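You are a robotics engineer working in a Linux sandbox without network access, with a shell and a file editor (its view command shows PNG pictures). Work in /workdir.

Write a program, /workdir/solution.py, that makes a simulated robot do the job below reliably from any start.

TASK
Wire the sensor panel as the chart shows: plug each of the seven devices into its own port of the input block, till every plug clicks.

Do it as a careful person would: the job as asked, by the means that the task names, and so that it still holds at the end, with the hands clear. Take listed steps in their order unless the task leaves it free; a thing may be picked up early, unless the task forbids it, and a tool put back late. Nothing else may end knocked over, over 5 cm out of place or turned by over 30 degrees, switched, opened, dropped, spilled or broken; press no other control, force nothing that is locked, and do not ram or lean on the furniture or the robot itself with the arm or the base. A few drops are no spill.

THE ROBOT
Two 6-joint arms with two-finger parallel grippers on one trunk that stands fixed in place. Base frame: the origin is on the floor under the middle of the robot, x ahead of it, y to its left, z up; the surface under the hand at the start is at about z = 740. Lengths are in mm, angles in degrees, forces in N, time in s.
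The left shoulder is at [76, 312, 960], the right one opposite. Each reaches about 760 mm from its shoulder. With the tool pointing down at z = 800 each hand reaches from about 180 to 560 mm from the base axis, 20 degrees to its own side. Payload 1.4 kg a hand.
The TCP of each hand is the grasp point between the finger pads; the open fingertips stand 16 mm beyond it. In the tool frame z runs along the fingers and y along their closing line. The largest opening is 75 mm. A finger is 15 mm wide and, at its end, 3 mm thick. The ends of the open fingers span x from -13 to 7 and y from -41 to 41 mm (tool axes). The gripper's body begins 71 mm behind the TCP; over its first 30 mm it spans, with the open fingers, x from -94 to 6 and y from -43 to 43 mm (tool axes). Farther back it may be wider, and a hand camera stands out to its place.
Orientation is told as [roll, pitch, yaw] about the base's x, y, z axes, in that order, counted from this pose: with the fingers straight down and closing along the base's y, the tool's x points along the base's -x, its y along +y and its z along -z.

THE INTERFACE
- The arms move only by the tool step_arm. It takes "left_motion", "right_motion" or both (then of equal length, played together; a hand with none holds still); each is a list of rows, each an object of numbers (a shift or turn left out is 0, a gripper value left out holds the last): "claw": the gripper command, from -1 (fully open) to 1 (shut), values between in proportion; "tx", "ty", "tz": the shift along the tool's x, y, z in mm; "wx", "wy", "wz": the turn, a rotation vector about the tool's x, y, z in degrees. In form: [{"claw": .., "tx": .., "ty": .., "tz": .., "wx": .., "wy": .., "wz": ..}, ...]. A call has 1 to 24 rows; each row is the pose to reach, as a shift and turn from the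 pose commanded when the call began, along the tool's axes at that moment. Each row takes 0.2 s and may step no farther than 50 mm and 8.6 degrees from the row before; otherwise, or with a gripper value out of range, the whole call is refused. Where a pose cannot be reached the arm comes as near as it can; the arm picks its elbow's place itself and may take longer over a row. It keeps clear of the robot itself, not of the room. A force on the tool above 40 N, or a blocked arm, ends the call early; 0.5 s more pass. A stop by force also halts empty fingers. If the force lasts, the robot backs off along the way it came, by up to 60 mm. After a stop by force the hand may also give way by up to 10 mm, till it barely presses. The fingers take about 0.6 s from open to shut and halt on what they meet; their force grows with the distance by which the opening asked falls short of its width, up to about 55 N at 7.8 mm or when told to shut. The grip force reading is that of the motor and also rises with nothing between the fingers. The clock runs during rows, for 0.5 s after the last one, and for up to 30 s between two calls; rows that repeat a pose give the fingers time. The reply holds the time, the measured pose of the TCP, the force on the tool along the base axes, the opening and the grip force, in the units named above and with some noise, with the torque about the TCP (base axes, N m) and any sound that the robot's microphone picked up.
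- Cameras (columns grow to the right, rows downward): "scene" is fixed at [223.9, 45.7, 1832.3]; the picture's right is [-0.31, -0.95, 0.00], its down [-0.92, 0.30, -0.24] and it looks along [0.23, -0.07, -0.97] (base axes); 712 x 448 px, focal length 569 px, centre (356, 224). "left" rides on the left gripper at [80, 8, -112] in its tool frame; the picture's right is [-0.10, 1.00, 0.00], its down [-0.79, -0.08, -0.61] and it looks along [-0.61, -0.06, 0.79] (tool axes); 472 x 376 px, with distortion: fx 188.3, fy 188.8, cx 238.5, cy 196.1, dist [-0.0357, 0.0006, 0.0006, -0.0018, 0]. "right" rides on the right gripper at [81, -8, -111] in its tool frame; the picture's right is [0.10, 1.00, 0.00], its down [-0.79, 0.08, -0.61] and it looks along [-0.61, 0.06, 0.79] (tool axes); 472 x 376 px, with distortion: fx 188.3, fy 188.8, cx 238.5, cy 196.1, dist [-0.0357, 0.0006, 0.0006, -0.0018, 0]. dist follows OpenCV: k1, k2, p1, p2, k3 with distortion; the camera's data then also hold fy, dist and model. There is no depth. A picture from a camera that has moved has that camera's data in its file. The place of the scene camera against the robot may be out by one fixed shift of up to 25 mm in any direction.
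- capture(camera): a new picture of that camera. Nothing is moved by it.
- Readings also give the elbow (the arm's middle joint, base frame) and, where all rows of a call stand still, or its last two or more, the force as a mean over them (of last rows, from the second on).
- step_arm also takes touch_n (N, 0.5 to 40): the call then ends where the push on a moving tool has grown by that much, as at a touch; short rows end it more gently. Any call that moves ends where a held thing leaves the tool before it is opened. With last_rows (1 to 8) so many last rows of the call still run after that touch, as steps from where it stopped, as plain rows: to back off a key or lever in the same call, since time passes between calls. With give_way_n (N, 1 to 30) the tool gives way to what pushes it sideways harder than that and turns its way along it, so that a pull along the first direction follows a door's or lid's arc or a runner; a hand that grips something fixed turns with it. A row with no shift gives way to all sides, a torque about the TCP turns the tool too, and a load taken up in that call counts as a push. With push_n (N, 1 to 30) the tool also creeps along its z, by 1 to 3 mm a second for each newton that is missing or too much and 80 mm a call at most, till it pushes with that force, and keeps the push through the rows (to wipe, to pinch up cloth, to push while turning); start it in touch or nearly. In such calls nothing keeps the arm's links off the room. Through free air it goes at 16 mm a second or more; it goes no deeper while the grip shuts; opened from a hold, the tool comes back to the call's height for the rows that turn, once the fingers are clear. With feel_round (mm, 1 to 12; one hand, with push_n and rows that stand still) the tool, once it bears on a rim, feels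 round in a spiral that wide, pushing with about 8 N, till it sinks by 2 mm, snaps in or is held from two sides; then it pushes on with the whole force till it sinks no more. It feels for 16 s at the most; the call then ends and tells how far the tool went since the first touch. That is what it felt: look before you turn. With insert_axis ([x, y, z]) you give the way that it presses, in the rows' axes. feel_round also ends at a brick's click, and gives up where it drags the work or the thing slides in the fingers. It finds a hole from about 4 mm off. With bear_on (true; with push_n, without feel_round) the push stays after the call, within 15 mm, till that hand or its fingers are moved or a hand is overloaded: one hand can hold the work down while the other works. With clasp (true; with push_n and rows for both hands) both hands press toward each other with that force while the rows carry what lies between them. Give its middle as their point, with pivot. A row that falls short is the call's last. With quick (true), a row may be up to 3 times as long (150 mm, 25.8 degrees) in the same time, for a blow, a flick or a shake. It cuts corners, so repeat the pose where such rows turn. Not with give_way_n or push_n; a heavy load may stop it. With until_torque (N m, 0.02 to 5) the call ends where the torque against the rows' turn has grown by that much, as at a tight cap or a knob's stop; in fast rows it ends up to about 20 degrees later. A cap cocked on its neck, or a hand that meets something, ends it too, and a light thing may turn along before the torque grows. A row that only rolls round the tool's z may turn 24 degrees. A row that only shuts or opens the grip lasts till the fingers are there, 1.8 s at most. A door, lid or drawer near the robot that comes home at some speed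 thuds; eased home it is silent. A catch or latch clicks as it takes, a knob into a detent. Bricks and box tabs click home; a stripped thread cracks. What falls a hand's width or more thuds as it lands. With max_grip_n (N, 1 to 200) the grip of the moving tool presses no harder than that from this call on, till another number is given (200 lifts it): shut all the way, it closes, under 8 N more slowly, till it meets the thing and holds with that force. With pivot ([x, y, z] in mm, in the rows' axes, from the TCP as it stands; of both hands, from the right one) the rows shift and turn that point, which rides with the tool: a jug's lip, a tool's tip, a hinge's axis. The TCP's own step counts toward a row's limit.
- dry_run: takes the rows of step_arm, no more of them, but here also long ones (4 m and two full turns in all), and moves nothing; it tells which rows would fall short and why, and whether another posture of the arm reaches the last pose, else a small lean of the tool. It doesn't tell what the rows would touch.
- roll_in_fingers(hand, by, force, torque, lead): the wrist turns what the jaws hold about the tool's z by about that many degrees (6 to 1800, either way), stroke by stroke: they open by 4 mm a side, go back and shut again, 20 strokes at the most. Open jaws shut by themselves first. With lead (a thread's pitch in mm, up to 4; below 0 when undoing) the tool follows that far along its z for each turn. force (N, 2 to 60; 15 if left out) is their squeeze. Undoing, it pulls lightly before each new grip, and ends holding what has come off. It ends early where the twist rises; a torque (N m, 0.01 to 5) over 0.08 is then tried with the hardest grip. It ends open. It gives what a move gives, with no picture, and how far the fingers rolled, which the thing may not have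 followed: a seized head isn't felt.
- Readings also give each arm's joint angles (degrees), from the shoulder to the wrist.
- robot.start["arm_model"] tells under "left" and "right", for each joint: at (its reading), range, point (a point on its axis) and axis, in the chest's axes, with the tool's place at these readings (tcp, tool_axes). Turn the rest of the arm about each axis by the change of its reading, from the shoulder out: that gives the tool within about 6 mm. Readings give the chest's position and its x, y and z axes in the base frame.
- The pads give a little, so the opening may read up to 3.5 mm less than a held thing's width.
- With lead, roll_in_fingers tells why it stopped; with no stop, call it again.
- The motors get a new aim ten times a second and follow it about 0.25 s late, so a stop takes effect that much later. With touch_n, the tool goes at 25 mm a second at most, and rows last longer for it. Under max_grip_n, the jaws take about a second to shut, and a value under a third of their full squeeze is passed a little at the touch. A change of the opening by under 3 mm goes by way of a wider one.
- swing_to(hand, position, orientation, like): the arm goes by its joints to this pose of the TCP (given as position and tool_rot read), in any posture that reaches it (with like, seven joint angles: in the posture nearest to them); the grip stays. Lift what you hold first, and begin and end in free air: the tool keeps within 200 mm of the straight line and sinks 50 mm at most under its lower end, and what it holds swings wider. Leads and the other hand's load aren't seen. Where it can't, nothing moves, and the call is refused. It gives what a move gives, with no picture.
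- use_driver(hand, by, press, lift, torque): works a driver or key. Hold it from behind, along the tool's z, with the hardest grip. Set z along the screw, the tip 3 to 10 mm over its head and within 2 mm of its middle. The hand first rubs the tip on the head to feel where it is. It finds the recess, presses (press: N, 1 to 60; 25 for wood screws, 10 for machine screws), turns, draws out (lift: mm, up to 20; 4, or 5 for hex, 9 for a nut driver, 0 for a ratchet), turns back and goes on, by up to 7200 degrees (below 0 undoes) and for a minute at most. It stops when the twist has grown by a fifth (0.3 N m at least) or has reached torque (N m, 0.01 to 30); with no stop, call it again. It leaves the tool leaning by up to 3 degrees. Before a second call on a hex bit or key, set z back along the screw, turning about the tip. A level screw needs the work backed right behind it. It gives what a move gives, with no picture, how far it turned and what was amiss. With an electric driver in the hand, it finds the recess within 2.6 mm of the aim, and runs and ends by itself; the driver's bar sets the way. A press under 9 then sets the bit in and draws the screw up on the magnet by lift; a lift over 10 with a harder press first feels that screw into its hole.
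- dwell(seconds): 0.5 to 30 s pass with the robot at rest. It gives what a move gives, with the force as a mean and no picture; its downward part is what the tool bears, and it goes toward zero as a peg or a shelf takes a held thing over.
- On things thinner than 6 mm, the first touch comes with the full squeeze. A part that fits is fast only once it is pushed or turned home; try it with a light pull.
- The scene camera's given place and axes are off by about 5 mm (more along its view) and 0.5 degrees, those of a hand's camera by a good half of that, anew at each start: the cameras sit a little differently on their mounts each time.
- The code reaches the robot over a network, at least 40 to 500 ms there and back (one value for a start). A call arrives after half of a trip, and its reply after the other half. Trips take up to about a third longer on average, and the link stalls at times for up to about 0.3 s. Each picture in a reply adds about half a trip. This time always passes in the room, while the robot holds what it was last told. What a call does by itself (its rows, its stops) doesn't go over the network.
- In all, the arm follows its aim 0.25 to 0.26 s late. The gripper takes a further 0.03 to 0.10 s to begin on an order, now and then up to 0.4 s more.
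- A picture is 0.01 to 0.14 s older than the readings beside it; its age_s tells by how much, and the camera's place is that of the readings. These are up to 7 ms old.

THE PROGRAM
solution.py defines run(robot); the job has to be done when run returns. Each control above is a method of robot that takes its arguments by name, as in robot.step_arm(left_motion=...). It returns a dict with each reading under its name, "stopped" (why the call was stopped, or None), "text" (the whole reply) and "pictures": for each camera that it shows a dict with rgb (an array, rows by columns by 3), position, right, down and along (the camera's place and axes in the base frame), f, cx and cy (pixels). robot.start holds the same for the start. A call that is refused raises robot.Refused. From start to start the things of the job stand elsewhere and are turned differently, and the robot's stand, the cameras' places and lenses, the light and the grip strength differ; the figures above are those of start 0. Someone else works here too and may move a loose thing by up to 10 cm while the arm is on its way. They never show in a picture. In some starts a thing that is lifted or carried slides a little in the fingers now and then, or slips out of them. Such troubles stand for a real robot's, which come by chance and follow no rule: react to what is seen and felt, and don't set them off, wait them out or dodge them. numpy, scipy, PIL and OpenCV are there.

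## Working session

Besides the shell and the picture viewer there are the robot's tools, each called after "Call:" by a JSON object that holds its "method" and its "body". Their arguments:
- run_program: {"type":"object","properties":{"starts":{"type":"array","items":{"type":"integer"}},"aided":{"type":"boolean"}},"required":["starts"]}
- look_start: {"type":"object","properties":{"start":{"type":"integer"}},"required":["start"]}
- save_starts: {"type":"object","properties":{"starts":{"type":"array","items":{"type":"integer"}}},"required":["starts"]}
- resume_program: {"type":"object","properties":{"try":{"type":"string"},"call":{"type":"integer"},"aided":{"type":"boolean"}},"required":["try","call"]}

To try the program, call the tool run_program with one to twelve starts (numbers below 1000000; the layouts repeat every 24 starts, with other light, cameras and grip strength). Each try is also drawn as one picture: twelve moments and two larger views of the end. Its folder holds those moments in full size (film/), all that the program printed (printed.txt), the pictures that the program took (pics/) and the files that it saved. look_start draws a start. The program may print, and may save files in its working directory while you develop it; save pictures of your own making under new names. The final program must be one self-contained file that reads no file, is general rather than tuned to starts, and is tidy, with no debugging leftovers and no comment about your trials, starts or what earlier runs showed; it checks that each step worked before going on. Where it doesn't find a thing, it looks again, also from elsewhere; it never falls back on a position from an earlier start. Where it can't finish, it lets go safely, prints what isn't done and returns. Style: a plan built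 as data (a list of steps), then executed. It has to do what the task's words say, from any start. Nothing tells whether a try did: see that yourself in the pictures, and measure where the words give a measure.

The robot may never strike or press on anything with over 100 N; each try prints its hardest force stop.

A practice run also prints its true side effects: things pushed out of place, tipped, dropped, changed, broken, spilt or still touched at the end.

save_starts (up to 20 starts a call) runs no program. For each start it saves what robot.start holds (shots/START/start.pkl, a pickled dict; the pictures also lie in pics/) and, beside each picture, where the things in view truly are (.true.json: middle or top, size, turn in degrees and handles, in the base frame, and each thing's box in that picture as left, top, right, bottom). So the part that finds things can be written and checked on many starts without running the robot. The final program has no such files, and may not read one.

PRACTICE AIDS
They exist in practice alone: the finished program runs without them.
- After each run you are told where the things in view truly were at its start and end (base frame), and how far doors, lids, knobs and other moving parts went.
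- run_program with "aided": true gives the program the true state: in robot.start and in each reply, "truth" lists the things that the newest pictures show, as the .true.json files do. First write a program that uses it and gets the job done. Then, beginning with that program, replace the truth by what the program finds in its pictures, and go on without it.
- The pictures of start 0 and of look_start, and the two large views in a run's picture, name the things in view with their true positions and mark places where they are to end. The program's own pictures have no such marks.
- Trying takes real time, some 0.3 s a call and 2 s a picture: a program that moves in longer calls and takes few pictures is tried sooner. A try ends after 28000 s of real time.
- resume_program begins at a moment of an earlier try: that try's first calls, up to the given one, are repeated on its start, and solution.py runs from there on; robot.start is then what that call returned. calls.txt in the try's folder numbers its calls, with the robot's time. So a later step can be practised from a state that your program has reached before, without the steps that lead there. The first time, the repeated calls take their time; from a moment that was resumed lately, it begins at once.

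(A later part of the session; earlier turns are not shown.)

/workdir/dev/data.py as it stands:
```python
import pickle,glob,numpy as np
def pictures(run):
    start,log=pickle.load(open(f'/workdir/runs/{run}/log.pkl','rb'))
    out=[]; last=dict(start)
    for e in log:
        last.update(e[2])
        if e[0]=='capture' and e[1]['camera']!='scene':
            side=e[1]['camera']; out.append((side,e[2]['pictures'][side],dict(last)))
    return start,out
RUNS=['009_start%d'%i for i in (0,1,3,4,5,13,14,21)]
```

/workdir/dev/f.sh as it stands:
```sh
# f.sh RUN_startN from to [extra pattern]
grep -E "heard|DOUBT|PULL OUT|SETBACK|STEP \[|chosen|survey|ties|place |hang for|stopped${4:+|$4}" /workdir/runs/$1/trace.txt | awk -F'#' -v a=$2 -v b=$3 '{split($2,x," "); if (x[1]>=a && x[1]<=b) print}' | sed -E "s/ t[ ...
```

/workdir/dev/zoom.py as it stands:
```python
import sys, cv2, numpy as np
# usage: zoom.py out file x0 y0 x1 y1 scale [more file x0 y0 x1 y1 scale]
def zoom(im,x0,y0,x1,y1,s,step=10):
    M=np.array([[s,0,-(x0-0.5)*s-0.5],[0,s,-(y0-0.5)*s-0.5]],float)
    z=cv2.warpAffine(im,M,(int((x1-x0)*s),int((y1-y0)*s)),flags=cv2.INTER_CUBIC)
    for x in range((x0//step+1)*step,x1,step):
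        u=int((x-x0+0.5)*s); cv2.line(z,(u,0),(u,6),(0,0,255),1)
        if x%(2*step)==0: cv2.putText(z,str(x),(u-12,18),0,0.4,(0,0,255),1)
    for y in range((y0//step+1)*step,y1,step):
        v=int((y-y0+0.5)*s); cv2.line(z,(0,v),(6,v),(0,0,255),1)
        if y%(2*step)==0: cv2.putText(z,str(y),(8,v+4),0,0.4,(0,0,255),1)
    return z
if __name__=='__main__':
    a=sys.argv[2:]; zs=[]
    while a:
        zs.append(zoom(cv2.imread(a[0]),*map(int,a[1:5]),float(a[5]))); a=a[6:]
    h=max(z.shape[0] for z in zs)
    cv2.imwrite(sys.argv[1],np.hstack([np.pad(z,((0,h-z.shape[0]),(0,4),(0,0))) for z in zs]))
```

```bash
cd /workdir && python3 dev/sum.py 035 && python3 dev/pair.py 035
```

```text
== 035_start60 All fourteen plugs have clicked.
NETWORK #33 g[59 0 0 32] z1b36d2s3 h14/1 y-30#52(-1,0,-5)COK
NET #72 g[72 0 -10 32] z4b33d1s2 h14/-1 y-25#86(-3,1,-6)u61u56pCOK
SUPPLY #115 g[120 0 0 32 34] z-3b34d0s4 h14/-2 !!#126 unfit
SUPPLY #140 g[63 0 0 32] z0b35d2s0 h14/6 y20#155(0,-1,-5)u56COK
24 V #179 g[72 -8 0 32] z5b32d-3s0 h14/0 y25#195(-2,-1,-5)u60u54COK
BIN B #223 g[59 0 0 32] z2b33d2s2 h14/1 y-5#242(-1,0,-5)COK
1 #261 g[63 0 0 32] z1b35d2s1 h14/1 y-20#275(-1,0,-6)u59COK
VACUUM #297 g[59 0 10 32] z1b34d2s1 h14/2 y20#315(-2,0,-4)COK
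2 #334 g[67 -8 0 32] z1b33d-0s0 h14/1 y20#349(0,0,-5)u57COK
BIN A #371 g[63 0 0 32] z1b47d2s3 h14/2 !!#381 unfit
BIN A #395 g[59 0 0 32] z1b34d2s0 h14/0 y-75#410(-2,0,-3)COK
3 #429 g[65 0 0 32] z1b34d5s1 h14/1 y-20#445(-2,0,-5)u56COK
BIN C #467 g[72 8 0 32] z5b36d-3s0 h14/1 y-10#484(-3,0,-5)u53COK
5 #512 g[59 0 0 32] z9!!#518 a finger stands on something
5 #532 g[59 0 0 32] z8!!#538 a finger stands on something
5 #552 g[100 0 0 32 34] z0b34d2s1 h14/1 !!#561 unfit
5 #579 g[59 0 0 32] z1b35d2s1 h14/0 y-20#594(-1,0,-5)pppu50pppp<STOP#612>p^^!!#617 the plug does not go in
BIN C z52b36d2s1 ^^h14/0 (1,0,-4)COK
5 #671 g[100 0 180 24 34] z-0b32d-2s0 h15/0 !!#681 unfit
5 #699 g[59 0 0 32] z2b35d2s-3 h14/0 y-25#714(-2,0,-5)COK
NEST #736 g[59 0 0 24] z2b39d2s-3 h14/0 y70#752(-1,-1,-3)COK
6 #772 g[72 0 0 32] z1b37d2s0 h14/0 y20#788(0,2,-3)u58COK
   ok/setbacks [15, 7] calls 824
== 035_start61 All fourteen plugs have clicked.
NETWORK #33 g[63 8 0 32] z-0b35d-0s-3 h14/0 y-30#51(0,0,-5)COK
NET #71 g[67 0 0 24] z3b36d4s0 h14/1 y-25#86(-2,1,-5)u60u57ppCOK
SUPPLY #112 g[59 -8 -10 32] z2b34d-0s-2 h14/0 y20#130(-1,1,-6)COK
24 V #150 g[60 0 0 32] z15!!#157 a finger stands on something
24 V #171 g[61 8 0 32] z8b37d-1s1 h14/2 y25#187(-1,0,-7)COK
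BIN B #205 g[59 0 0 32] z1b33d2s0 h14/0 y-30#222(-1,0,-4)COK
1 #241 g[61 0 0 32] z16!!#248 a finger stands on something
1 #262 g[49 0 10 32] z15!!#269 a finger stands on something
1 #283 g[46 8 0 32] z14!!#290 a finger stands on something
1 #304 g[62 0 -10 32] z13b37d-2s-3 h14/-2 y-20#319(0,-1,-2)^(1,-2,-3)u57pp<STOP#342>pu33^^!!#352 the plug does not go in
BIN B z49b32d-1s0 ^^h14/0 (0,0,-4)COK
1 #408 g[61 -8 10 24] z1b33d2s-3 h14/0 y-20#425(2,1,-3)u61u52COK
VACUUM #449 g[59 0 0 32] z3b31d2s0 h14/2 y20#466(-1,0,-6)COK
2 #486 g[72 0 0 32] z2b36d3s3 h14/1 y5#503(0,0,-4)u60u55COK
BIN A #526 g[59 0 0 32] z4b35d1s0 h14/1 y-75#545(7,-4,-2)^(10,-4,-8)^(6,6,-1)^(7,4,-3)^^!!#576 the plug does not go in
BIN A #591 g[59 0 0 32] z1b37d2s-5 h14/1 y-70#609(0,0,-2)COK
3 #631 g[72 0 0 32] z-0b37d2s-1 h14/1 y-20#647(-1,1,-6)u58COK
BIN C #669 g[59 0 0 32] z14!!#675 a finger stands on something
BIN C #687 g[59 0 0 24] z4b35d0s-3 h15/0 y-20#704(-1,0,-5)COK
5 #723 g[67 8 0 32] z1b36d-0s0 h14/1 y-20#739(1,0,-4)u56COK
NEST #760 g[59 0 0 32] z4b34d0s-1 h14/1 y75#777(-1,0,-5)COK
6 #796 g[59 0 0 32] z3b33d6s1 h14/1 y30#812(5,-1,-2)^(-1,0,-7)COK
   ok/setbacks [15, 7] calls 854
== 035_start62 All fourteen plugs have clicked.
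NETWORK #35 g[59 8 0 32] z0b35d1s0 h14/0 y-30#52(-1,0,-5)ppCOK
NET #74 g[85 0 0 20 34] z1b30d3s1 h14/0 !!#84 unfit
NET #100 g[72 0 0 32] z2b33d2s2 h14/0 y-25#114(-1,1,-4)u62u51COK
SUPPLY #138 g[85 -15 180 32 34] z-1b33d1s0 h15/2 !!#148 unfit
SUPPLY #162 g[85 -15 20 32 34] z-2b35d-0s-3 h14/0 !!#172 unfit
SUPPLY #186 g[59 0 0 24] z2b32d2s-1 h14/2 !!#199 the plug has moved in the fingers
SUPPLY #214 g[62 8 0 32] z1b34d6s1 h14/4 y20#232(5,0,-4)^(5,0,-3)u63u55pCOK
24 V #271 g[67 8 10 24] z9!!#277 a finger stands on something
24 V #291 g[100 0 0 32 34] z-0b34d2s0 h14/7 !!#300 unfit
24 V #316 g[72 0 0 32] z1b33d2s0 h14/1 y25#333(0,1,-6)u60u56COK
BIN B #357 g[59 0 0 32] z2b35d2s2 h14/1 y-20#374(-2,0,-4)COK
1 #393 g[63 0 0 24] z11!!#400 a finger stands on something
1 #414 g[67 8 -10 32] z2b35d-0s1 h14/3 y-20#429(1,0,-5)u59COK
VACUUM #451 g[59 0 0 32] z2b34d2s-1 h14/2 y20#469(-1,0,-6)COK
2 #489 g[63 8 -10 32] z2b34d-0s1 h14/1 y20#505(1,0,-6)u59u50COK
BIN A #529 g[59 0 0 32] z2b34d2s0 h14/1 y-80#547(-2,0,-3)COK
3 #570 g[68 0 0 32] z2b35d3s1 h14/2 y-20#585(0,0,-5)u58COK
BIN C #607 g[59 0 -10 32] z3b34d2s0 h14/1 y-20#626(-2,0,-5)COK
5 #645 g[63 0 0 32] z2b33d2s-1 h14/1 y-20#660(-1,1,-4)COK
NEST #677 g[59 0 0 32] z3b35d2s-2 h14/0 y75#693(-1,0,-5)COK
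6 #712 g[66 0 10 32] z1b32d5s0 h14/0 y20#728(0,2,-6)u58COK
   ok/setbacks [14, 7] calls 764
== 035_start63 All fourteen plugs have clicked.
NETWORK #33 g[72 8 10 32] z-1b36d-0s-2 h14/2 y-35#52(1,1,-6)u60u51COK
NET #78 g[53 0 0 32] z10b34d2s2 h14/0 y-20#95(5,-3,-1)^(2,1,-3)COK
SUPPLY #121 g[59 -8 -10 32] z-0b36d0s-6 h14/3 y20#137(-2,0,-6)COK
24 V #157 g[61 -8 0 32] z13b34d2s1 h14/2 y25#174(1,1,-5)pCOK
BIN B #193 g[59 0 0 32] z-0b34d2s-2 h14/1 y-20#209(0,0,-4)COK
1 #229 g[67 -8 0 24] z0b33d5s2 h14/-1 y-20#245(-2,1,-6)u59COK
VACUUM #267 g[59 0 0 32] z0b35d2s-2 h14/0 y20#282(0,0,-6)COK
2 #302 g[72 0 0 32] z0b32d2s-1 h14/0 y10#318(0,0,-5)u61u55COK
BIN A #342 g[59 0 0 24] z0b38d2s3 h14/1 y-75#361(0,1,-2)COK
3 #383 g[60 0 0 24] z3b33d8s0 h14/1 y-20#399(0,0,-5)COK
BIN C #417 g[59 0 0 24] z0b35d2s0 h14/0 y-20#434(0,0,-4)COK
5 #454 g[67 8 0 32] z0b33d-0s0 h14/1 y-20#468(1,1,-2)u59COK
NEST #492 g[59 0 0 32] z2b36d2s-1 h15/0 y75#510(-1,0,-3)COK
6 #529 g[63 8 -10 32] z1b40d0s4 h14/1 y20#545(1,2,-6)u53COK
   ok/setbacks [14, 0] calls 581
== 035_start64 All fourteen plugs have clicked.
NETWORK #35 g[59 8 10 32] z-0b37d-0s1 h14/2 y-30#52(1,0,-5)COK
NET #71 g[66 -8 0 32] z0b33d2s0 h14/0 y-25#87(-1,1,-5)u61u50COK
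SUPPLY #111 g[59 -8 -10 32] z3b36d-1s1 h14/2 y20#129(-3,1,-5)COK
24 V #153 g[68 8 0 32] z4b32d2s1 h14/2 y25#168(-5,0,-7)u62u51COK
BIN B #196 g[59 0 0 32] z1b35d2s-1 h14/1 y-20#212(0,0,-5)COK
1 #232 g[67 0 0 32] z-0b33d4s0 h14/0 y-20#248(0,1,-6)u57COK
VACUUM #269 g[59 0 0 32] z3b37d2s-2 h14/0 y20#287(-4,1,-5)COK
2 #311 g[70 8 -10 32] z3b35d1s0 h14/2 y15#327(-2,1,-6)u58COK
BIN A #354 g[59 0 0 32] z1b34d2s2 h14/0 y-75#369(-1,0,-3)COK
3 #388 g[66 0 0 32] z0b36d4s-1 h14/1 y-20#404(0,1,-5)u56COK
BIN C #426 g[59 0 0 32] z1b34d2s1 h14/0 y-20#444(-1,0,-6)pCOK
5 #465 g[63 0 0 32] z0b33d2s-1 h14/0 y-20#482(-1,1,-5)u57COK
NEST #503 g[59 0 0 32] z4b35d1s-1 h14/1 y75#521(-2,0,-3)COK
6 #540 g[65 0 0 32] z2b32d6s-3 h14/1 y20#556(-3,2,-5)COK
   ok/setbacks [14, 0] calls 592
== 035_start65 All fourteen plugs have clicked.
NETWORK #33 g[59 0 0 32] z-2b34d2s2 h14/0 y-35#52(-1,0,-5)COK
NET #71 g[100 0 0 32 34] z42b39d10s3 h2/-7 !!#82 the plug is not in the fingers
NET #96 g[100 15 180 32 34] z1b34d-2s1 h14/1 !!#106 unfit
NET #123 g[100 0 180 32 34] z-3b33d-2s1 h14/1 !!#133 unfit
NET #150 g[63 0 10 32] z4b38d0s-1 h14/0 y-20#167(-2,0,-4)COK
SUPPLY #185 g[59 0 0 32] z4b33d0s-1 h14/1 y20#204(-2,0,-6)COK
24 V #224 g[72 0 0 32] z4b34d1s2 h14/0 y25#241(-5,-1,-6)u59pppu49COK
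BIN B #276 g[59 0 0 32] z0b37d2s1 h14/0 y-20#293(-1,0,-4)COK
1 #312 g[62 0 0 32] z3b34d5s2 h14/1 y-20#328(9,-1,1)^(7,-2,0)^(9,-1,1)^(-1,1,-5)pppu51pp<STOP#370>p^^!!#375 the plug does not go in
1 #392 g[56 0 0 32] z10b34d2s0 h14/1 y-20#408(-1,1,-5)COK
VACUUM #427 g[59 0 0 24] z3b33d1s-3 h15/0 y20#444(-3,1,-6)COK
2 #467 g[60 0 -10 32] z3b37d2s1 h14/2 y20#483(-3,-1,-6)COK
BIN A #505 g[59 0 0 32] z2b34d2s-2 h14/-1 y-80#523(-1,0,-3)pppu45COK
3 #551 g[72 0 -10 32] z-0b33d2s2 h14/3 y-20#568(-1,1,-4)u56COK
BIN C #591 g[59 0 0 24] z1b35d2s3 h14/-1 y-20#607(0,0,-4)pCOK
5 #627 g[63 8 0 32] z1b34d-0s0 h14/1 y-20#641(0,0,-4)u56COK
NEST #663 g[59 0 0 24] z4b39d0s-1 h14/6 !!#672 unfit
NEST #686 g[63 -8 0 32] z3b36d-1s-2 h14/0 y75#702(5,-3,0)^(0,-1,-3)u57COK
6 #733 g[63 0 0 32] z3b36d5s1 h14/1 y25#749(-2,-1,-6)u57COK
   ok/setbacks [14, 5] calls 790
== 035_start66 Not done: BIN C to port 5
NETWORK #30 g[59 0 0 32] z1b33d2s0 h14/0 y-35#47(-2,0,-6)COK
NET #71 g[64 -8 0 32] z3b32d4s0 h14/4 !!#85 the plug has moved in the fingers
NET #102 g[70 0 10 24] !!#104 the plug is out of reach
NET #117 g[85 15 -20 32 34] z1b33d4s-1 h14/1 y-25#133(2,0,-5)u63u53COK
SUPPLY #157 g[59 -8 0 32] z4b34d-2s2 h14/0 y20#175(2,0,-4)pCOK
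24 V #195 g[67 8 0 32] z2b34d-0s1 h14/0 y25#209(0,-1,-5)u57COK
BIN B #231 g[59 0 -10 32] z2b32d2s1 h14/1 y-25#249(-1,0,-6)COK
1 #268 g[69 0 0 32] z1b34d3s-2 h14/0 y-15#285(-2,0,-6)u62u53COK
VACUUM #309 g[59 0 0 32] z1b34d2s-1 h14/-1 y25#324(0,0,-5)pCOK
2 #344 g[70 8 0 32] z0b36d3s1 h14/0 y10#360(0,0,-4)u56pppu48pppp<STOP#382>p^^!!#387 the plug does not go in
2 #404 g[61 0 0 32] z1b35d2s-2 h14/0 y20#418(2,0,-5)pCOK
BIN A #437 g[59 0 0 32] z2b32d2s3 h14/0 y-80#453(4,4,-1)^(-2,0,-5)COK
3 #484 g[65 0 0 32] z2b32d5s-2 h14/0 y-30#501(0,0,-5)u62u54pppu54u50COK
BIN C #535 g[59 -8 0 32] z2b33d-1s0 h14/0 !!#549 the way to the socket is blocked
BIN C !!#563 no plug can be taken
BIN C !!#581 no plug can be taken
NEST #592 g[59 0 0 32] z2b33d2s2 h14/1 y75#610(-1,0,-4)COK
6 #630 g[55 0 0 32] z1b33d9s2 h14/2 y40#644(-1,-1,-6)COK
BIN C !!#680 no plug can be taken
BIN C !!#699 no plug can be taken
BIN C !!#734 no plug can be taken
BIN C !!#753 no plug can be taken
   ok/setbacks [12, 10] calls 755
== 035_start67 All fourteen plugs have clicked.
NETWORK #33 g[59 8 10 32] z-1b34d0s2 h14/1 y-50#50(-3,1,-6)COK
NET #73 g[47 -8 0 32] z12b36d-2s-2 h14/0 y-20#88(-8,1,-5)p<STOP#98>p^^!!#103 the plug does not go in
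NET #120 g[60 0 0 32] z4b30d3s0 h14/2 y-25#136(-3,1,-6)COK
SUPPLY #158 g[59 -8 0 32] z-0b35d0s-5 h14/2 y20#176(-1,0,-6)COK
24 V #196 g[72 8 -10 32] z-0b36d-0s-1 h14/2 y25#214(3,0,-4)u60u56COK
BIN B #238 g[59 0 0 32] z4b33d1s3 h14/-1 y-20#254(-3,0,-6)COK
1 #278 g[72 -8 0 32] z1b34d-0s-2 h14/0 y-15#293(0,0,-6)u59u52COK
VACUUM #317 g[59 0 0 32] z0b32d2s-1 h15/0 y20#334(0,0,-4)COK
2 #353 g[63 8 -10 32] z0b34d-0s0 h15/2 y20#371(2,0,-3)u59COK
BIN A #393 g[59 0 0 32] z2b32d2s4 h14/0 y-75#408(-2,0,-4)COK
3 #427 g[57 0 0 32] z1b33d7s-1 h14/0 y-20#443(-1,0,-6)COK
BIN C #461 g[59 0 0 32] z2b33d2s3 h14/0 y-20#478(-1,0,-6)COK
5 #497 g[67 8 0 32] z1b33d-0s-1 h14/0 y-20#513(0,1,-5)u59COK
NEST #534 g[59 0 0 32] z1b36d2s-2 h14/0 y75#552(0,0,-3)COK
6 #571 g[62 0 0 32] z-0b37d6s3 h14/0 y20#588(0,1,-4)COK
   ok/setbacks [14, 1] calls 621
== 035_start68 All fourteen plugs have clicked.
NETWORK #33 g[59 8 0 32] z1b33d-0s-1 h14/0 y-30#51(1,0,-4)COK
NET #71 g[70 0 0 24] z6b35d1s-1 h14/1 y-25#86(-4,0,-8)u59u54pp<STOP#103>pu50COK
SUPPLY #124 g[59 0 0 32] z0b34d2s0 h14/2 y20#144(0,-1,-5)COK
24 V #164 g[69 8 0 24] z4b34d0s2 h14/0 y25#179(-3,0,-6)u59COK
BIN B #205 g[63 0 0 32] z0b36d2s1 h14/0 y-20#222(0,-1,-5)COK
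1 #242 g[67 0 0 32] z1b34d2s-1 h14/0 y-20#257(-1,0,-6)u60u54COK
VACUUM #281 g[59 0 0 32] z2b38d2s-3 h14/0 y20#298(0,0,-5)COK
2 #318 g[72 0 0 32] z1b33d2s0 h14/0 y15#335(0,0,-4)u58COK
BIN A #357 g[59 0 0 32] z1b35d2s2 h14/1 y-75#373(-1,0,-2)pppu47ppppppp^^!!#398 the plug does not go in
BIN A #413 g[57 0 0 32] z3b34d2s2 h14/3 y-70#431^!!#433 the plug does not go in
BIN A #448 g[73 0 0 32] z1b33d2s0 h14/0 y-95#466(-3,0,-3)u58COK
3 #494 g[63 0 0 32] z4b33d0s-6 h14/2 y-20#508(1,-1,-1)^(-1,-1,-5)pppu34^^!!#534 the plug does not go in
3 #551 g[68 0 0 32] z0b35d4s-4 h14/1 y-20#567(2,0,-3)u61u56ppCOK
BIN C #593 g[59 0 0 32] z0b35d2s0 h14/2 y-20#609(-2,0,-6)COK
5 #628 g[85 0 0 32 34] z-1b35d3s-2 h14/0 !!#637 unfit
5 #653 g[63 0 0 32] z1b32d2s2 h14/1 y-20#669(-1,0,-5)COK
NEST #686 g[59 0 0 32] z1b33d2s-3 h14/0 y75#704(-2,0,-2)COK
6 #724 g[72 0 0 32] z2b35d2s0 h14/0 y20#740(0,-2,-4)u56COK
   ok/setbacks [14, 4] calls 778
== 035_start69 All fourteen plugs have clicked.
NETWORK #33 g[59 8 0 32] z0b34d-0s1 h14/1 y-30#49(-1,0,-6)COK
NET #69 g[69 -8 10 32] z-0b33d1s0 h14/-1 y-25#86(0,1,-4)u62u49COK
SUPPLY #110 g[59 -8 0 32] z2b34d-1s1 h14/1 <STOP#121>!!#121 the lead has slipped out of the fingers
SUPPLY #133 g[59 -8 0 32] z1b36d-0s-4 h14/0 h14/9 !!#148 the plug has moved in the fingers
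SUPPLY #163 g[67 -8 0 32] z2b39d0s2 h14/0 y20#178(-2,0,-6)u60u52COK
24 V #204 g[68 0 0 32] z8!!#210 a finger stands on something
24 V #224 g[67 0 0 32] z10!!#230 a finger stands on something
24 V #244 g[100 -15 0 32 34] z0b33d-0s0 h16/6 !!#253 unfit
24 V #269 g[72 0 0 32] z1b35d2s1 h15/2 y25#285(-1,0,-6)u61u55COK
BIN B #309 g[59 0 0 32] z0b33d2s4 h14/0 y-20#329(-1,0,-6)COK
1 #349 g[57 0 0 32] z2b35d4s-4 h14/1 y-20#367(2,1,-6)pppu52COK
VACUUM #394 g[59 0 0 32] z2b34d2s0 h14/0 y20#411(-1,0,-5)COK
2 #431 g[63 0 -10 32] z1b34d2s2 h14/1 y20#445(-2,-1,-6)u57COK
BIN A #467 g[59 0 0 32] z1b34d2s4 h14/-1 y-75#486(-2,1,-3)pppu39pCOK
3 #518 g[100 0 0 32 34] z-1b34d2s-6 h14/-1 !!#529 unfit
3 #545 g[72 0 -10 32] z3b41d1s-6 h14/2 !!#556 unfit
3 #573 g[57 0 0 32] z3b32d5s0 h14/0 y-20#590(-3,1,-6)COK
BIN C #611 g[59 0 0 32] z1b33d2s2 h14/0 y-20#630(-1,1,-6)COK
5 #649 g[63 0 0 32] z0b33d2s-2 h14/0 y-20#666(-1,1,-6)COK
NEST #683 g[59 0 0 32] z2b34d2s2 h14/0 y75#699(-2,0,-4)COK
6 #718 g[66 0 0 32] z1b34d7s-1 h14/1 y20#736(-1,0,-4)u56COK
   ok/setbacks [14, 7] calls 773
== 035_start70 All fourteen plugs have clicked.
NETWORK #33 g[59 0 0 32] z0b35d2s4 h14/1 y-30#50(-1,0,-5)COK
NET #70 g[65 0 0 32] z3b32d4s-1 h14/0 y-25#85(-2,1,-6)u61u54COK
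SUPPLY #113 g[70 0 180 32 34] z-0b33d-2s1 h17/1 !!#122 unfit
SUPPLY #136 g[59 -8 -10 32] z0b33d0s-4 h14/2 y20#154(-3,1,-8)pppu49pp<STOP#174>p^^^!!#180 the plug does not go in
SUPPLY #195 g[59 0 0 32] z3b33d1s0 h14/5 y20#212(5,2,0)^(0,0,-4)COK
24 V #241 g[72 0 0 32] z3b36d1s-1 h14/1 y25#256(-1,-1,-6)u62u53COK
BIN B #280 g[59 0 0 24] z9!!#287 a finger stands on something
BIN B #299 g[59 0 0 32] z2b34d2s0 h14/1 !!#315 the plug has moved in the fingers
BIN B #330 g[63 0 -10 32] z1b35d2s3 h14/2 y-10#348(0,0,-6)COK
1 #368 g[63 -8 10 32] z1b31d3s1 h14/0 y-20#386(1,0,-6)u61u57COK
VACUUM #410 g[59 0 0 32] z1b33d2s2 h14/1 y20#426(-1,0,-5)COK
2 #445 g[67 -8 0 32] z2b33d-0s-1 h14/0 y20#459(1,0,-5)u57COK
BIN A #481 g[67 -8 0 32] z1b31d0s-3 h14/-1 y-75#499(-6,2,-5)pppu28^!!#516 the plug does not go in
BIN A #531 g[59 0 0 32] z2b31d2s-7 h14/2 y-80#550(4,-1,-1)u56COK
3 #576 g[100 0 180 32 34] z-0b30d-2s1 h14/0 !!#585 unfit
3 #602 g[63 0 10 32] !!#604 the plug is out of reach
3 #618 g[85 0 20 32 34] z0b33d3s2 h14/0 !!#629 unfit
3 #646 g[63 0 0 32] z1b33d2s-2 h14/0 y-20#662(2,0,-4)u59COK
BIN C #683 g[59 0 0 24] z15!!#690 a finger stands on something
BIN C #702 g[59 0 0 24] z6b31d-2s3 h14/0 y-20#720(1,1,-2)^(-2,1,-7)pppu16^^!!#747 the plug does not go in
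BIN C #761 g[63 8 0 32] z3b33d-0s2 h14/1 y-20#779(5,1,-1)^(-2,0,-6)COK
5 #812 g[59 0 0 32] z1b32d2s-2 h14/0 y-25#829(-2,1,-6)COK
NEST #847 g[59 0 0 32] z2b36d2s2 h14/0 y75#865(-1,0,-3)COK
6 #884 g[67 0 -10 32] z0b34d8s-3 h14/1 y20#899(0,0,-4)u54COK
   ok/setbacks [14, 10] calls 935
== 035_start71 All fourteen plugs have clicked.
NETWORK #33 g[59 8 10 32] z-0b37d0s3 h14/2 y-30#50(-2,0,-6)COK
NET #70 g[62 0 -10 32] z-0b33d6s1 h14/0 y-25#84(0,0,-3)pCOK
SUPPLY #100 g[85 -15 0 32 34] z-2b39d-2s-2 h14/-1 !!#111 unfit
SUPPLY #122 g[67 0 0 32] z1b36d2s-1 h15/1 y20#139(0,0,-4)u55COK
24 V #160 g[85 -15 -20 24 34] z1b34d-2s1 h14/2 !!#169 unfit
24 V #182 g[70 0 0 32] z1b35d2s1 h14/1 y25#196(0,-1,-5)u62u50COK
BIN B #220 g[59 0 0 32] z1b34d2s1 h14/0 y-20#239(-1,-1,-4)COK
1 #259 g[72 0 0 32] z-0b37d2s-4 h14/0 y-5#275(-1,0,-4)u60u56COK
VACUUM #295 g[59 0 0 32] z0b34d2s0 h14/2 y20#314(-1,0,-5)COK
2 #330 g[63 0 0 32] z2b33d2s0 h14/1 y20#345(-1,0,-5)u57COK
BIN A #367 g[59 0 -10 32] z1b36d2s0 h14/0 y-75#386(-1,0,-3)COK
3 #405 g[72 0 0 32] z0b36d2s1 h14/0 y-20#422(-1,0,-5)u59COK
BIN C #443 g[59 0 -10 32] z1b35d2s3 h14/1 y-20#462(-1,0,-4)COK
5 #482 g[63 0 0 32] z0b35d2s0 h14/1 y-20#498(-2,0,-4)u57COK
NEST #516 g[59 0 0 24] z2b36d2s-2 h14/0 y75#532(-1,0,-3)COK
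6 #548 g[64 0 -10 32] z2b34d9s1 h14/2 y20#564(-1,1,-5)u56COK
   ok/setbacks [14, 2] calls 597
start60 at 2: 3 kept 2 kept unmoved since VACUUM 2 then 2 linked 0.91 at 6: 1
start61 at 2: 3 kept 2 kept unmoved since VACUUM 2 then 2 linked 0.65 at 6: 1
start62 at 2: 5 kept 2 kept unmoved since VACUUM 2 then 2 linked 0.75 at 6: 1
start63 at 2: 3 kept 2 kept unmoved since VACUUM 2 then 2 linked 0.87 at 6: 1
start64 at 2: 3 kept 2 kept unmoved since VACUUM 1 then 2 linked 0.75 at 6: 2
start65 at 2: 3 kept 2 kept unmoved since VACUUM 2 then 2 linked 0.6 at 6: 1
start66 at 2: 3 kept 0 kept unmoved since VACUUM 0 then 2 linked 0.89 at 6: 1
start67 at 2: 3 kept 2 kept unmoved since VACUUM 2 then 2 linked 0.87 at 6: 1
start68 at 2: 3 kept 2 kept unmoved since VACUUM 2 then 2 linked 0.65 at 6: 1
start69 at 2: 3 kept 2 kept unmoved since VACUUM 2 then 2 linked 0.89 at 6: 1
start70 at 2: 3 kept 2 kept unmoved since VACUUM 2 then 2 linked 0.88 at 6: 1
start71 at 2: 3 kept 2 kept unmoved since VACUUM 2 then 2 linked 0.67 at 6: 1
```

View /workdir/runs/035_start66/film.png

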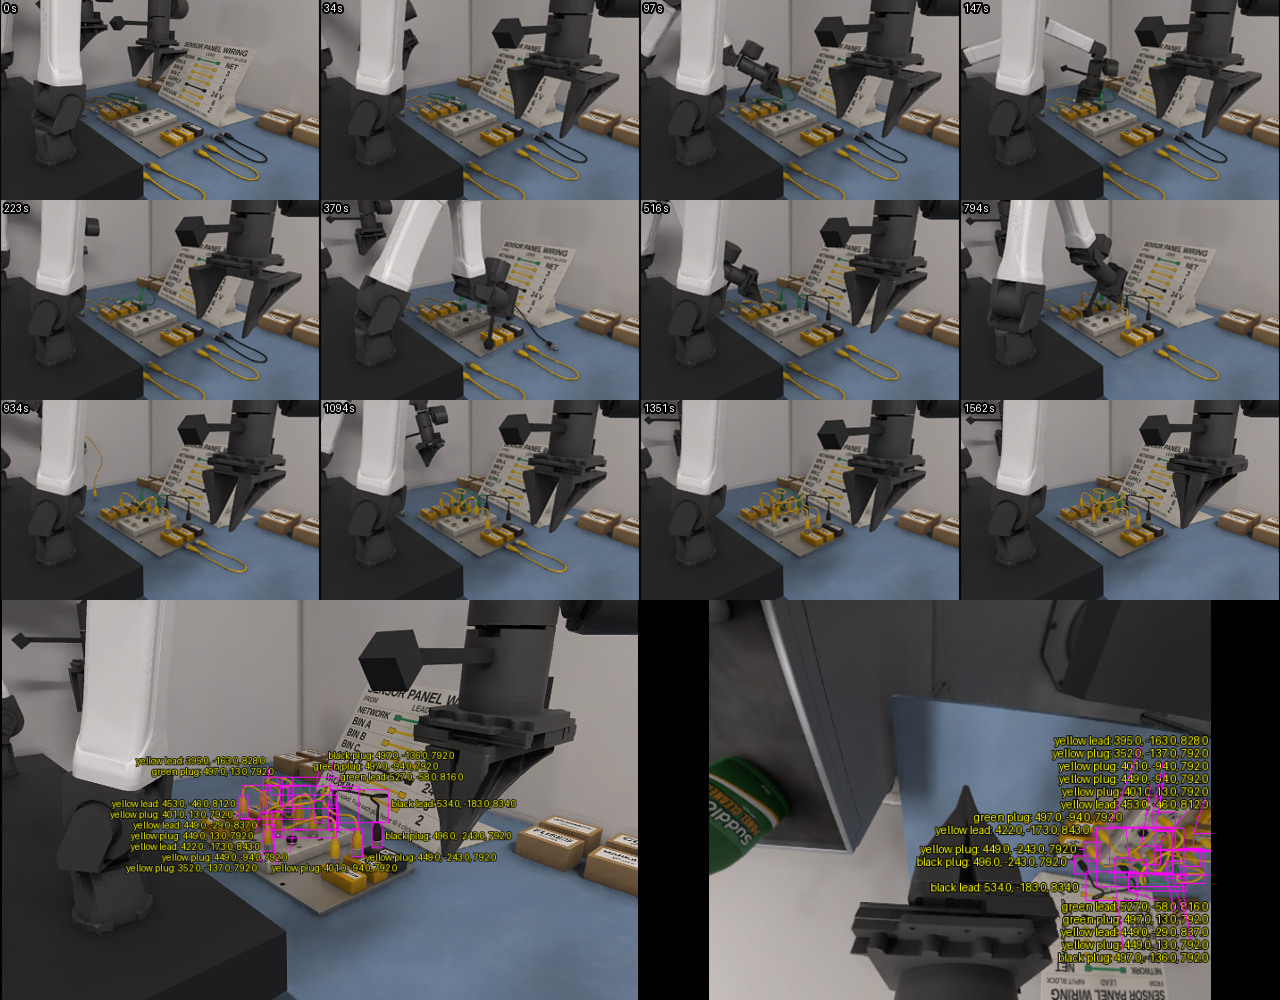

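```bash
cd /workdir && W=300 bash dev/f.sh 035_start66 525 566 | grep -v "look left" | cut -c1-300; sed -n '535,556p' runs/035_start66/calls.txt | cut -c1-260
```

```text
#535 survey [(0,y,0.81,-140,250,8,-80,0),(1,y,0.79,-181,242,8,-79,0)] {(0,1): 0.69,(1,0): 0.7}
#535 === STEP [BIN C]
#535 chosen [59. -8. 0. 32.]
#547 best place cost 4.0
#547 hang for [-104. 306. 8.] radius 250.0 give -20 [ 11. -36. 112. 64. 90. 1.]
#549 SETBACK BIN C the way to the socket is blocked
#549 best place cost 5.2
#549 place [-131. 361. 8.] -130 0
#554 left F [5.6,-3.4,1.7] gap 32.3 [heard: thud,thud]
#563 survey [] {}
#563 === STEP [BIN C]
#563 SETBACK BIN C no plug can be taken
535 1094.0 s capture
536 1107.1 s step_arm
537 1108.1 s step_arm
538 1108.1 s capture
539 1109.9 s step_arm
540 1110.0 s capture
541 1111.2 s step_arm
542 1112.2 s step_arm
543 1114.2 s step_arm
544 1114.3 s capture
545 1115.7 s step_arm
546 1116.9 s step_arm
547 1117.0 s capture
548 1122.7 s step_arm
549 1125.9 s step_arm
550 1136.8 s step_arm
551 1138.2 s step_arm
552 1140.5 s step_arm
553 1142.1 s step_arm
554 1145.2 s step_arm
555 1146.7 s step_arm
556 1146.8 s capture
```

```bash
cd /workdir && cat dev/f.sh; cat dev/show.py | head -40; ls runs/035_start66 runs/035_start66/film
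```

```text
# f.sh RUN_startN from to [extra pattern]
grep -E "heard|DOUBT|PULL OUT|SETBACK|STEP \[|chosen|survey|ties|place |hang for|stopped${4:+|$4}" /workdir/runs/$1/trace.txt | awk -F'#' -v a=$2 -v b=$3 '{split($2,x," "); if (x[1]>=a && x[1]<=b) print}' | sed -E "s/ t[0-9]+ c[0-9]+ +/ /; s/call step_arm//; s/'//g; s/, /,/g; s/\.,/,/g; s/ +/ /g" | cut -c1-${W:-230}
# show.py run scale cols call...   (call may be sN for the survey ending at N)
exec(open('/workdir/dev/new.py').read())
run,s,cols=sys.argv[1],float(sys.argv[2]),int(sys.argv[3])
views,scenes=load(run); ims=[]
for a in sys.argv[4:]:
    sc=scenes[max(k for k in scenes if k<=int(a[1:]))] if a[0]=='s' else None
    for c in (sc['views'] if sc else [max(k for k in views if k<=int(a))]):
        v=mkview(views[c]); im=bgr(v,s)
        if im.mean()<70: im=np.clip(im*(70/im.mean()),0,255).astype(np.uint8)
        if sc:
            for i,p in enumerate(sc['plugs']):
                draw_plug(im,v,Plug(*p),s); cv2.putText(im,str(i),tuple((v.project(p[1]+8*p[2])*s).astype(int).tolist()),0,0.45,(255,255,255),1)
            for P in sc['cables']: draw_path(im,v,P,s)
            for P in sc['arches'].values(): draw_path(im,v,P[::2],s,(255,255,0))
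        im=im[:int(300*s)]
        cv2.putText(im,str(c),(4,16),0,0.55,(0,255,255),2); ims.append(im)
cv2.imwrite('/workdir/tmp/a.png',tile(ims,cols))
runs/035_start66:
calls.txt
film
film.png
pics
printed.txt
solution.py
trace.txt
views.pkl

runs/035_start66/film:
00_0s.png
01_34s.png
02_97s.png
03_147s.png
04_223s.png
05_370s.png
06_516s.png
07_794s.png
08_934s.png
09_1094s.png
10_1351s.png
11_1562s.png
```

```bash
cd /workdir && awk -F'#' '{split($2,x," "); if (x[1]>=535 && x[1]<=556) print}' runs/035_start66/trace.txt | sed -E 's/ +/ /g' | cut -c1-330; python3 dev/show.py 035_start66 1.0 3 535 538 540 544 547 556
```

```text
#535 t1094 c189 look left share 0.69 surprise [-0.15 -0.03 0.09 0.01 -0.02 -0.04]
#535 t1094 c195 survey [(0, 'y', 0.81, -140, 250, 8, -80, 0), (1, 'y', 0.79, -181, 242, 8, -79, 0)] {(0, 1): 0.69, (1, 0): 0.7}
#535 t1094 c195 === STEP ['BIN C']
#535 t1094 c196 choices [(([-140., 250.]), ([59., -8., 0., 32.]), 1.4), (([-181., 242.]), ([ 59., 0., -10., 32.]), 2.3)]
#535 t1094 c196 chosen [59. -8. 0. 32.]
#537 t1108 c196 follow 1 miss [ 0.22 -0.18 0. -0.25 0.01 0.76] way [-1. -1. 1. -1. -1. 1.] sag [ 0.32 -0.18 0.03 0.01 -0.12 0.11] stick [0.6 1. 1.1 1.3 0.9 1. ] q [ 9. 15. 149. 11. 57. 113.] F [5.3, -1.1, -3.9]
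#538 t1108 c196 look left share 0.72 surprise [-0.03 0. 0.07 -0.03 0.13 0.02]
#538 t1108 c197 refit [-0.12 -0.09 0. ] 1 0 0.86 0.72
#539 t1110 c197 follow 1 miss [ 0.29 -0.02 -0.05 0.48 -0.23 -0.18] way [-1. 1. 1. -1. 1. 1.] sag [ 0.39 -0.24 0.03 -0.11 -0.11 0.44] stick [0.6 1. 1.1 1.3 0.9 1.1] q [ 9. 23. 151. -1. 58. 114.] F [0.9, 1.1, 4.8]
#540 t1110 c197 look left share 0.58 surprise [ 0.74 0.21 -0.28 0.05 0.01 0.04]
#540 t1110 c197 refit [ 0.4 -0.12 0. ] -1 0 0.72 0.72
#540 t1110 c197 settle [-1.1 -3.1 2.4]
#541 t1111 c197 follow 1 miss [ 0.23 0.09 0.05 0.18 -0.13 -0.03] way [-1. 1. -1. 1. -1. -1.] sag [ 0.48 -0.22 0. 0.12 -0.2 0.32] stick [0.6 1. 1.1 1.3 0.9 1.1] q [ 9. 24. 150. -0. 58. 114.] F [-4.1, -1.1, 3.1]
#541 t1111 c197 settle [ 1.2 -3.3 0.4]
#542 t1112 c197 follow 1 miss [ 0.04 -0.17 0.01 0.03 0.28 0.07] way [ 1. 1. 0. 1. -1. -0.] sag [ 0.54 -0.16 0.02 0.19 -0.24 0.27] stick [0.6 1. 1.1 1.3 0.9 1.1] q [ 10. 24. 150. 0. 57. 114.] F [-0.8, 1.3, 2.5]
#543 t1114 c197 follow 0 miss [ 0.6 1. 0.2 -2. 1.1 -0.1] way [ 1. 1. -0. -1. 1. 1.] sag [ 0.5 -0.22 0.02 0.18 -0.09 0.28] stick [0.6 1. 1.1 1.3 0.9 1.1] q [ 9. 28. 150. -3. 56. 114.] F [-4.7, 5.4, 15.0]
#544 t1114 c197 look left share 0.63 surprise [ 0.65 0.22 0.33 0. -0.07 0.05]
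#544 t1114 c197 at grip, tool off [ 0.5 -0.8 2. ] tips 1.9
#544 t1114 c197 held back 32.9 deep -0.8 side -0.1 lean 58 score 0.75
#546 t1117 c197 follow 1 miss [ 0.04 0.06 0.68 -0.27 0.03 0.04] way [-1. -1. -1. 1. -0. -1.] sag [ 0.5 -0.22 0.02 0.18 -0.09 0.28] stick [0.6 1. 1.1 1.3 0.9 1.1] q [ 9. 20. 149. 5. 56. 114.] F [-0.5, -0.8, -4.2]
#547 t1117 c197 look left share 0.70 surprise [-0.02 0.33 0.34 -0. 0.09 0.07]
#547 t1117 c197 hold gap 14.4 slide -0.1 score 0.5 tip [27.4 0. 29.1]
#547 t1117 c198 best place cost 4.0
#547 t1117 c198 hang for [-104. 306. 8.] radius 250.0 give -20 [ 11. -36. 112. 64. 90. 1.]
#548 t1123 c198 follow 1 miss [ 0.2 0.5 -1. 0.3 -0. -0.3] way [-1. -1. -1. -1. -1. -1.] sag [ 0.47 -0.17 0.33 0.04 -0.07 0.27] stick [0.6 1. 1.1 1.3 0.9 1. ] q [ 11. -36. 113. 64. 90. 2.] F [-1.3, -1.4, -4.7]
#549 t1126 c198 follow 1 miss [ 0.07 -0.14 -0.59 -0.07 -0. 0.19] way [ 1. -1. 1. -1. 0. -1.] sag [ 0.49 0.09 -0.15 0.19 -0.06 0.12] stick [0.6 0.9 1.1 1.2 0.9 1.1] q [ 11. -42. 132. 50. 90. 1.] F [2.8, -1.4, 3.7]
#549 t1126 c200 yaws [(-50, 0, 0.2), (-55, 0, 0.3), (-60, 0, 0.4), (-65, 0, 0.6), (-45, 0, 0.7), (-70, 0, 0.7)]
#549 t1126 c201 route cost inf length 5.0
#549 t1126 c202 route cost inf length 5.0
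#549 t1126 c203 route cost inf length 5.0
#549 t1126 c203 SETBACK BIN C the way to the socket is blocked
#549 t1126 c204 best place cost 5.2
#549 t1126 c204 place [-131. 361. 8.] -130 0
#550 t1137 c204 follow 1 miss [-0.08 -0.1 0.54 0.26 -0.29 -0.05] way [-1. 1. -1. -1. -1. 1.] sag [ 0.47 0.02 -0.41 0.14 -0.06 0.19] stick [0.6 0.9 1.1 1.2 0.9 1.1] q [ -2. 26. 127. 35. 79. 47.] F [-5.3, -0.7, 1.9]
#551 t1138 c204 follow 0 miss [ 0.1 0.7 1. -1.5 0.8 -0. ] way [-1. 1. 1. -1. -1. -0.] sag [ 0.39 -0.03 -0.12 0.24 -0.18 0.15] stick [0.6 0.9 1. 1.2 0.9 1.1] q [ -3. 30. 128. 31. 78. 47.] F [1.1, 1.0, 8.4]
#553 t1142 c204 follow 1 miss [ 0.01 -0.6 0.47 0.13 0.02 -0.05] way [-0. -1. -1. 1. 0. -0.] sag [ 0.39 -0.03 -0.12 0.24 -0.18 0.15] stick [0.6 0.9 1. 1.2 0.9 1.1] q [ -3. 22. 125. 42. 78. 47.] F [-0.5, -1.0, -4.5]
#554 t1145 c204 call step_arm left F [5.6, -3.4, 1.7] gap 32.3 ['heard: thud, thud']
#554 t1145 c204 follow 1 miss [-0.02 0.29 -0.24 0.1 -0.22 -0.11] way [ 1. -1. 1. -1. 1. -1.] sag [ 0.35 -0.29 0.1 0.27 -0.16 0.11] stick [0.6 1. 1. 1.2 0.9 1.1] q [ 34. -7. 124. 38. 100. 23.] F [5.6, -3.4, 1.7]
#556 t1147 c205 look left share 0.58 surprise [-0.2 0.08 0.59 -0.03 -0.03 -0.06]
```

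View /workdir/tmp/a.png

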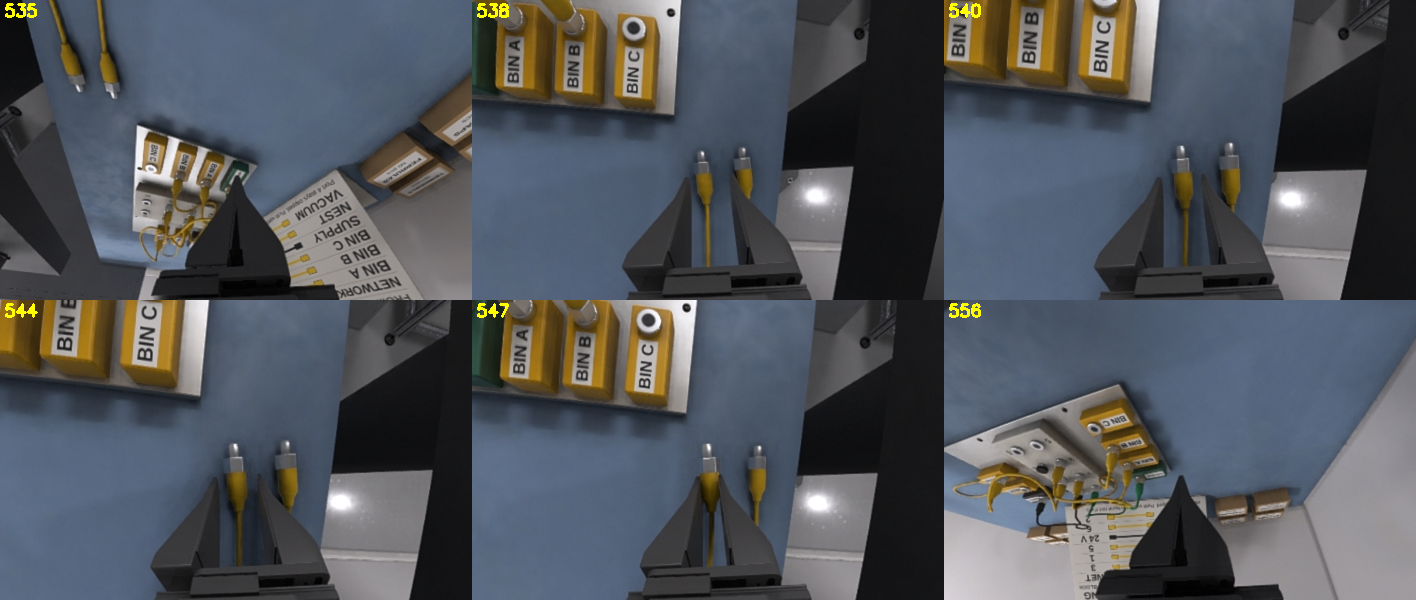

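```bash
cd /workdir && cat dev/new.py; cat dev/plan.py; sed -n 1,200p dev/devtools.py | grep -n "def keep_scene" -A25; grep -l "way to the socket is blocked" runs/0{29,30,31,32,33,35}*/trace.txt; grep -c "route cost inf" runs/0{31,32,33,35}*/trace.txt | grep -v ":0"
```

```text
import glob,os,sys,pickle,time
sys.path.insert(0,'/workdir/dev')
for _f in sorted(glob.glob('/workdir/src/*.py')):
    exec(compile(open(_f).read(),_f,'exec'))
from data import *
from zoom import zoom
np.set_printoptions(precision=2,suppress=True,linewidth=200)
def tile(ims,cols):
    h=max(i.shape[0] for i in ims); w=max(i.shape[1] for i in ims)
    rows=(len(ims)+cols-1)//cols
    M=np.zeros((rows*h,cols*w,3),np.uint8)
    for k,i in enumerate(ims): M[(k//cols)*h:(k//cols)*h+i.shape[0],(k%cols)*w:(k%cols)*w+i.shape[1]]=i
    return M
def bgr(view,s=1):
    return cv2.resize(np.ascontiguousarray(view.rgb[:,:,::-1]).clip(0,255).astype(np.uint8),None,fx=s,fy=s,interpolation=cv2.INTER_CUBIC)
def overlay(view,M,T,s=2,without=()):
    im=bgr(view,s)
    idx,uv,n,off,found=M.match(view,T,2,without)
    for p,o,f in zip(uv,off,found):
        cv2.circle(im,tuple(((p+0.5)*s-0.5).round().astype(int)),1,(0,255,0) if f and abs(o)<0.8 else (0,0,255),-1)
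    return im
def reading_of(rep,side):
    return pose(Rotation.from_euler('xyz',rep[side+'_tool_rot'],degrees=True).as_matrix()@DOWN_POSE,rep[side+'_position'])
def load(run):
    f=open(glob.glob(f'/workdir/runs/{run}/views.pkl')[0] if '_' in run else run,'rb'); views={}; scenes={}
    while True:
        try: k,d=pickle.load(f)
        except Exception: break
        if k!='move': (views if k=='view' else scenes)[d['call']]=d
    return views,scenes
def mkview(d):
    T=d['told']
    v=View(dict(rgb=d['rgb'],f=d['focus'][0],fy=d['focus'][1],cx=d['centre'][0],cy=d['centre'][1],dist=d['dist'],right=T[:3,0],down=T[:3,1],along=T[:3,2],position=T[:3,3]))
    v.T=d['T']; v.blind=v.cover(hand_silhouette(d['gap']),2,d['mount']); v.table_level=d['level']; v.call=d['call']; v.locked=d['locked']
    return v
def mkarm(sc):
    a=Arm.__new__(Arm); vars(a).update(sc['arm']); a.chain=Chain.__new__(Chain); vars(a.chain).update(sc['chain']); return a
def draw_plug(im,v,p,s,col=(0,0,255)):
    toward=v.T[:3,3]-p.at(30); side=unit(np.cross(p.axis,toward))
    b=np.array([0,10.9,11,21.9,22,40,54]); r=plug_radius(b)
    P=np.vstack([p.at(b)+r[:,None]*side,(p.at(b)-r[:,None]*side)[::-1]])
    cv2.polylines(im,[np.round(((v.project(P)+.5)*s-.5)*8).astype(np.int32)],True,col,1,cv2.LINE_AA,3)
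def draw_path(im,v,P,s,col=(255,0,255)):
    for u in v.project(P): cv2.circle(im,tuple(np.round((u+.5)*s-.5).astype(int).tolist()),1,col,-1)
def note(*a): pass
def keep(*a): pass
# plan.py RUN cols side call... : each picture projected on the table
exec(open('/workdir/dev/new.py').read())
views,scenes=load(sys.argv[1]); ims=[]; cols=int(sys.argv[2]); s=0.8; sg=1 if sys.argv[3]=='l' else -1
for a in sys.argv[4:]:
    c=max(k for k in views if k<=int(a)); v=mkview(views[c])
    xs=np.arange(200,-300,-1/s); ys=(np.arange(470,-30,-1/s) if sg>0 else np.arange(30,-470,-1/s))
    X=grid(xs,ys,[5]).reshape(len(xs),len(ys),3); uv=v.project(X)
    im=np.ascontiguousarray((sample(v.rgb,uv)*(100/v.rgb.mean())*v.shows(uv)[...,None])[...,::-1].clip(0,255).astype(np.uint8))
    cv2.putText(im,str(c),(4,16),0,0.55,(0,255,255),2); ims.append(im)
cv2.imwrite('/workdir/tmp/a.png',tile(ims,cols))
31:def keep_scene(job, arm):
32-    b = job.bench
33-    _dump(('scene', dict(call=_DEV['calls'], side=arm.side, views=[v.call for v in job.views], plugs=[(p.colour, p.tip, p.axis, p.score) for p in b.loose[arm.sign]],
34-                         cables=[p.cable for p in b.loose[arm.sign]], plugged=list(b.plugged), arches=dict(b.arches), top=b.top, bare=b.seen_bare,
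35-                         arm={k: v for k, v in vars(arm).items() if k not in ('robot', 'chain')}, chain=vars(arm.chain))))
36-
37-
38-CALL_LIMIT = 1000
39-
40-
41-class _Enough(Exception):
42-    pass
43-
44-
45-class _Spy:
46-    def __init__(self, robot):
47-        self._robot, self.start, self.Refused = robot, robot.start, robot.Refused
48-
49-    def __getattr__(self, name):
50-        def call(**kw):
51-            if _DEV['calls'] > CALL_LIMIT:
52-                raise _Enough()
53-            r = getattr(self._robot, name)(**kw)
54-            _DEV['calls'] += 1
55-            _DEV['last'] = r
56-            _DEV['t'] = r.get('t', _DEV['t'])
runs/029_start18/trace.txt
runs/032_start42/trace.txt
runs/035_start66/trace.txt
runs/032_start42/trace.txt:3
runs/035_start66/trace.txt:3
```

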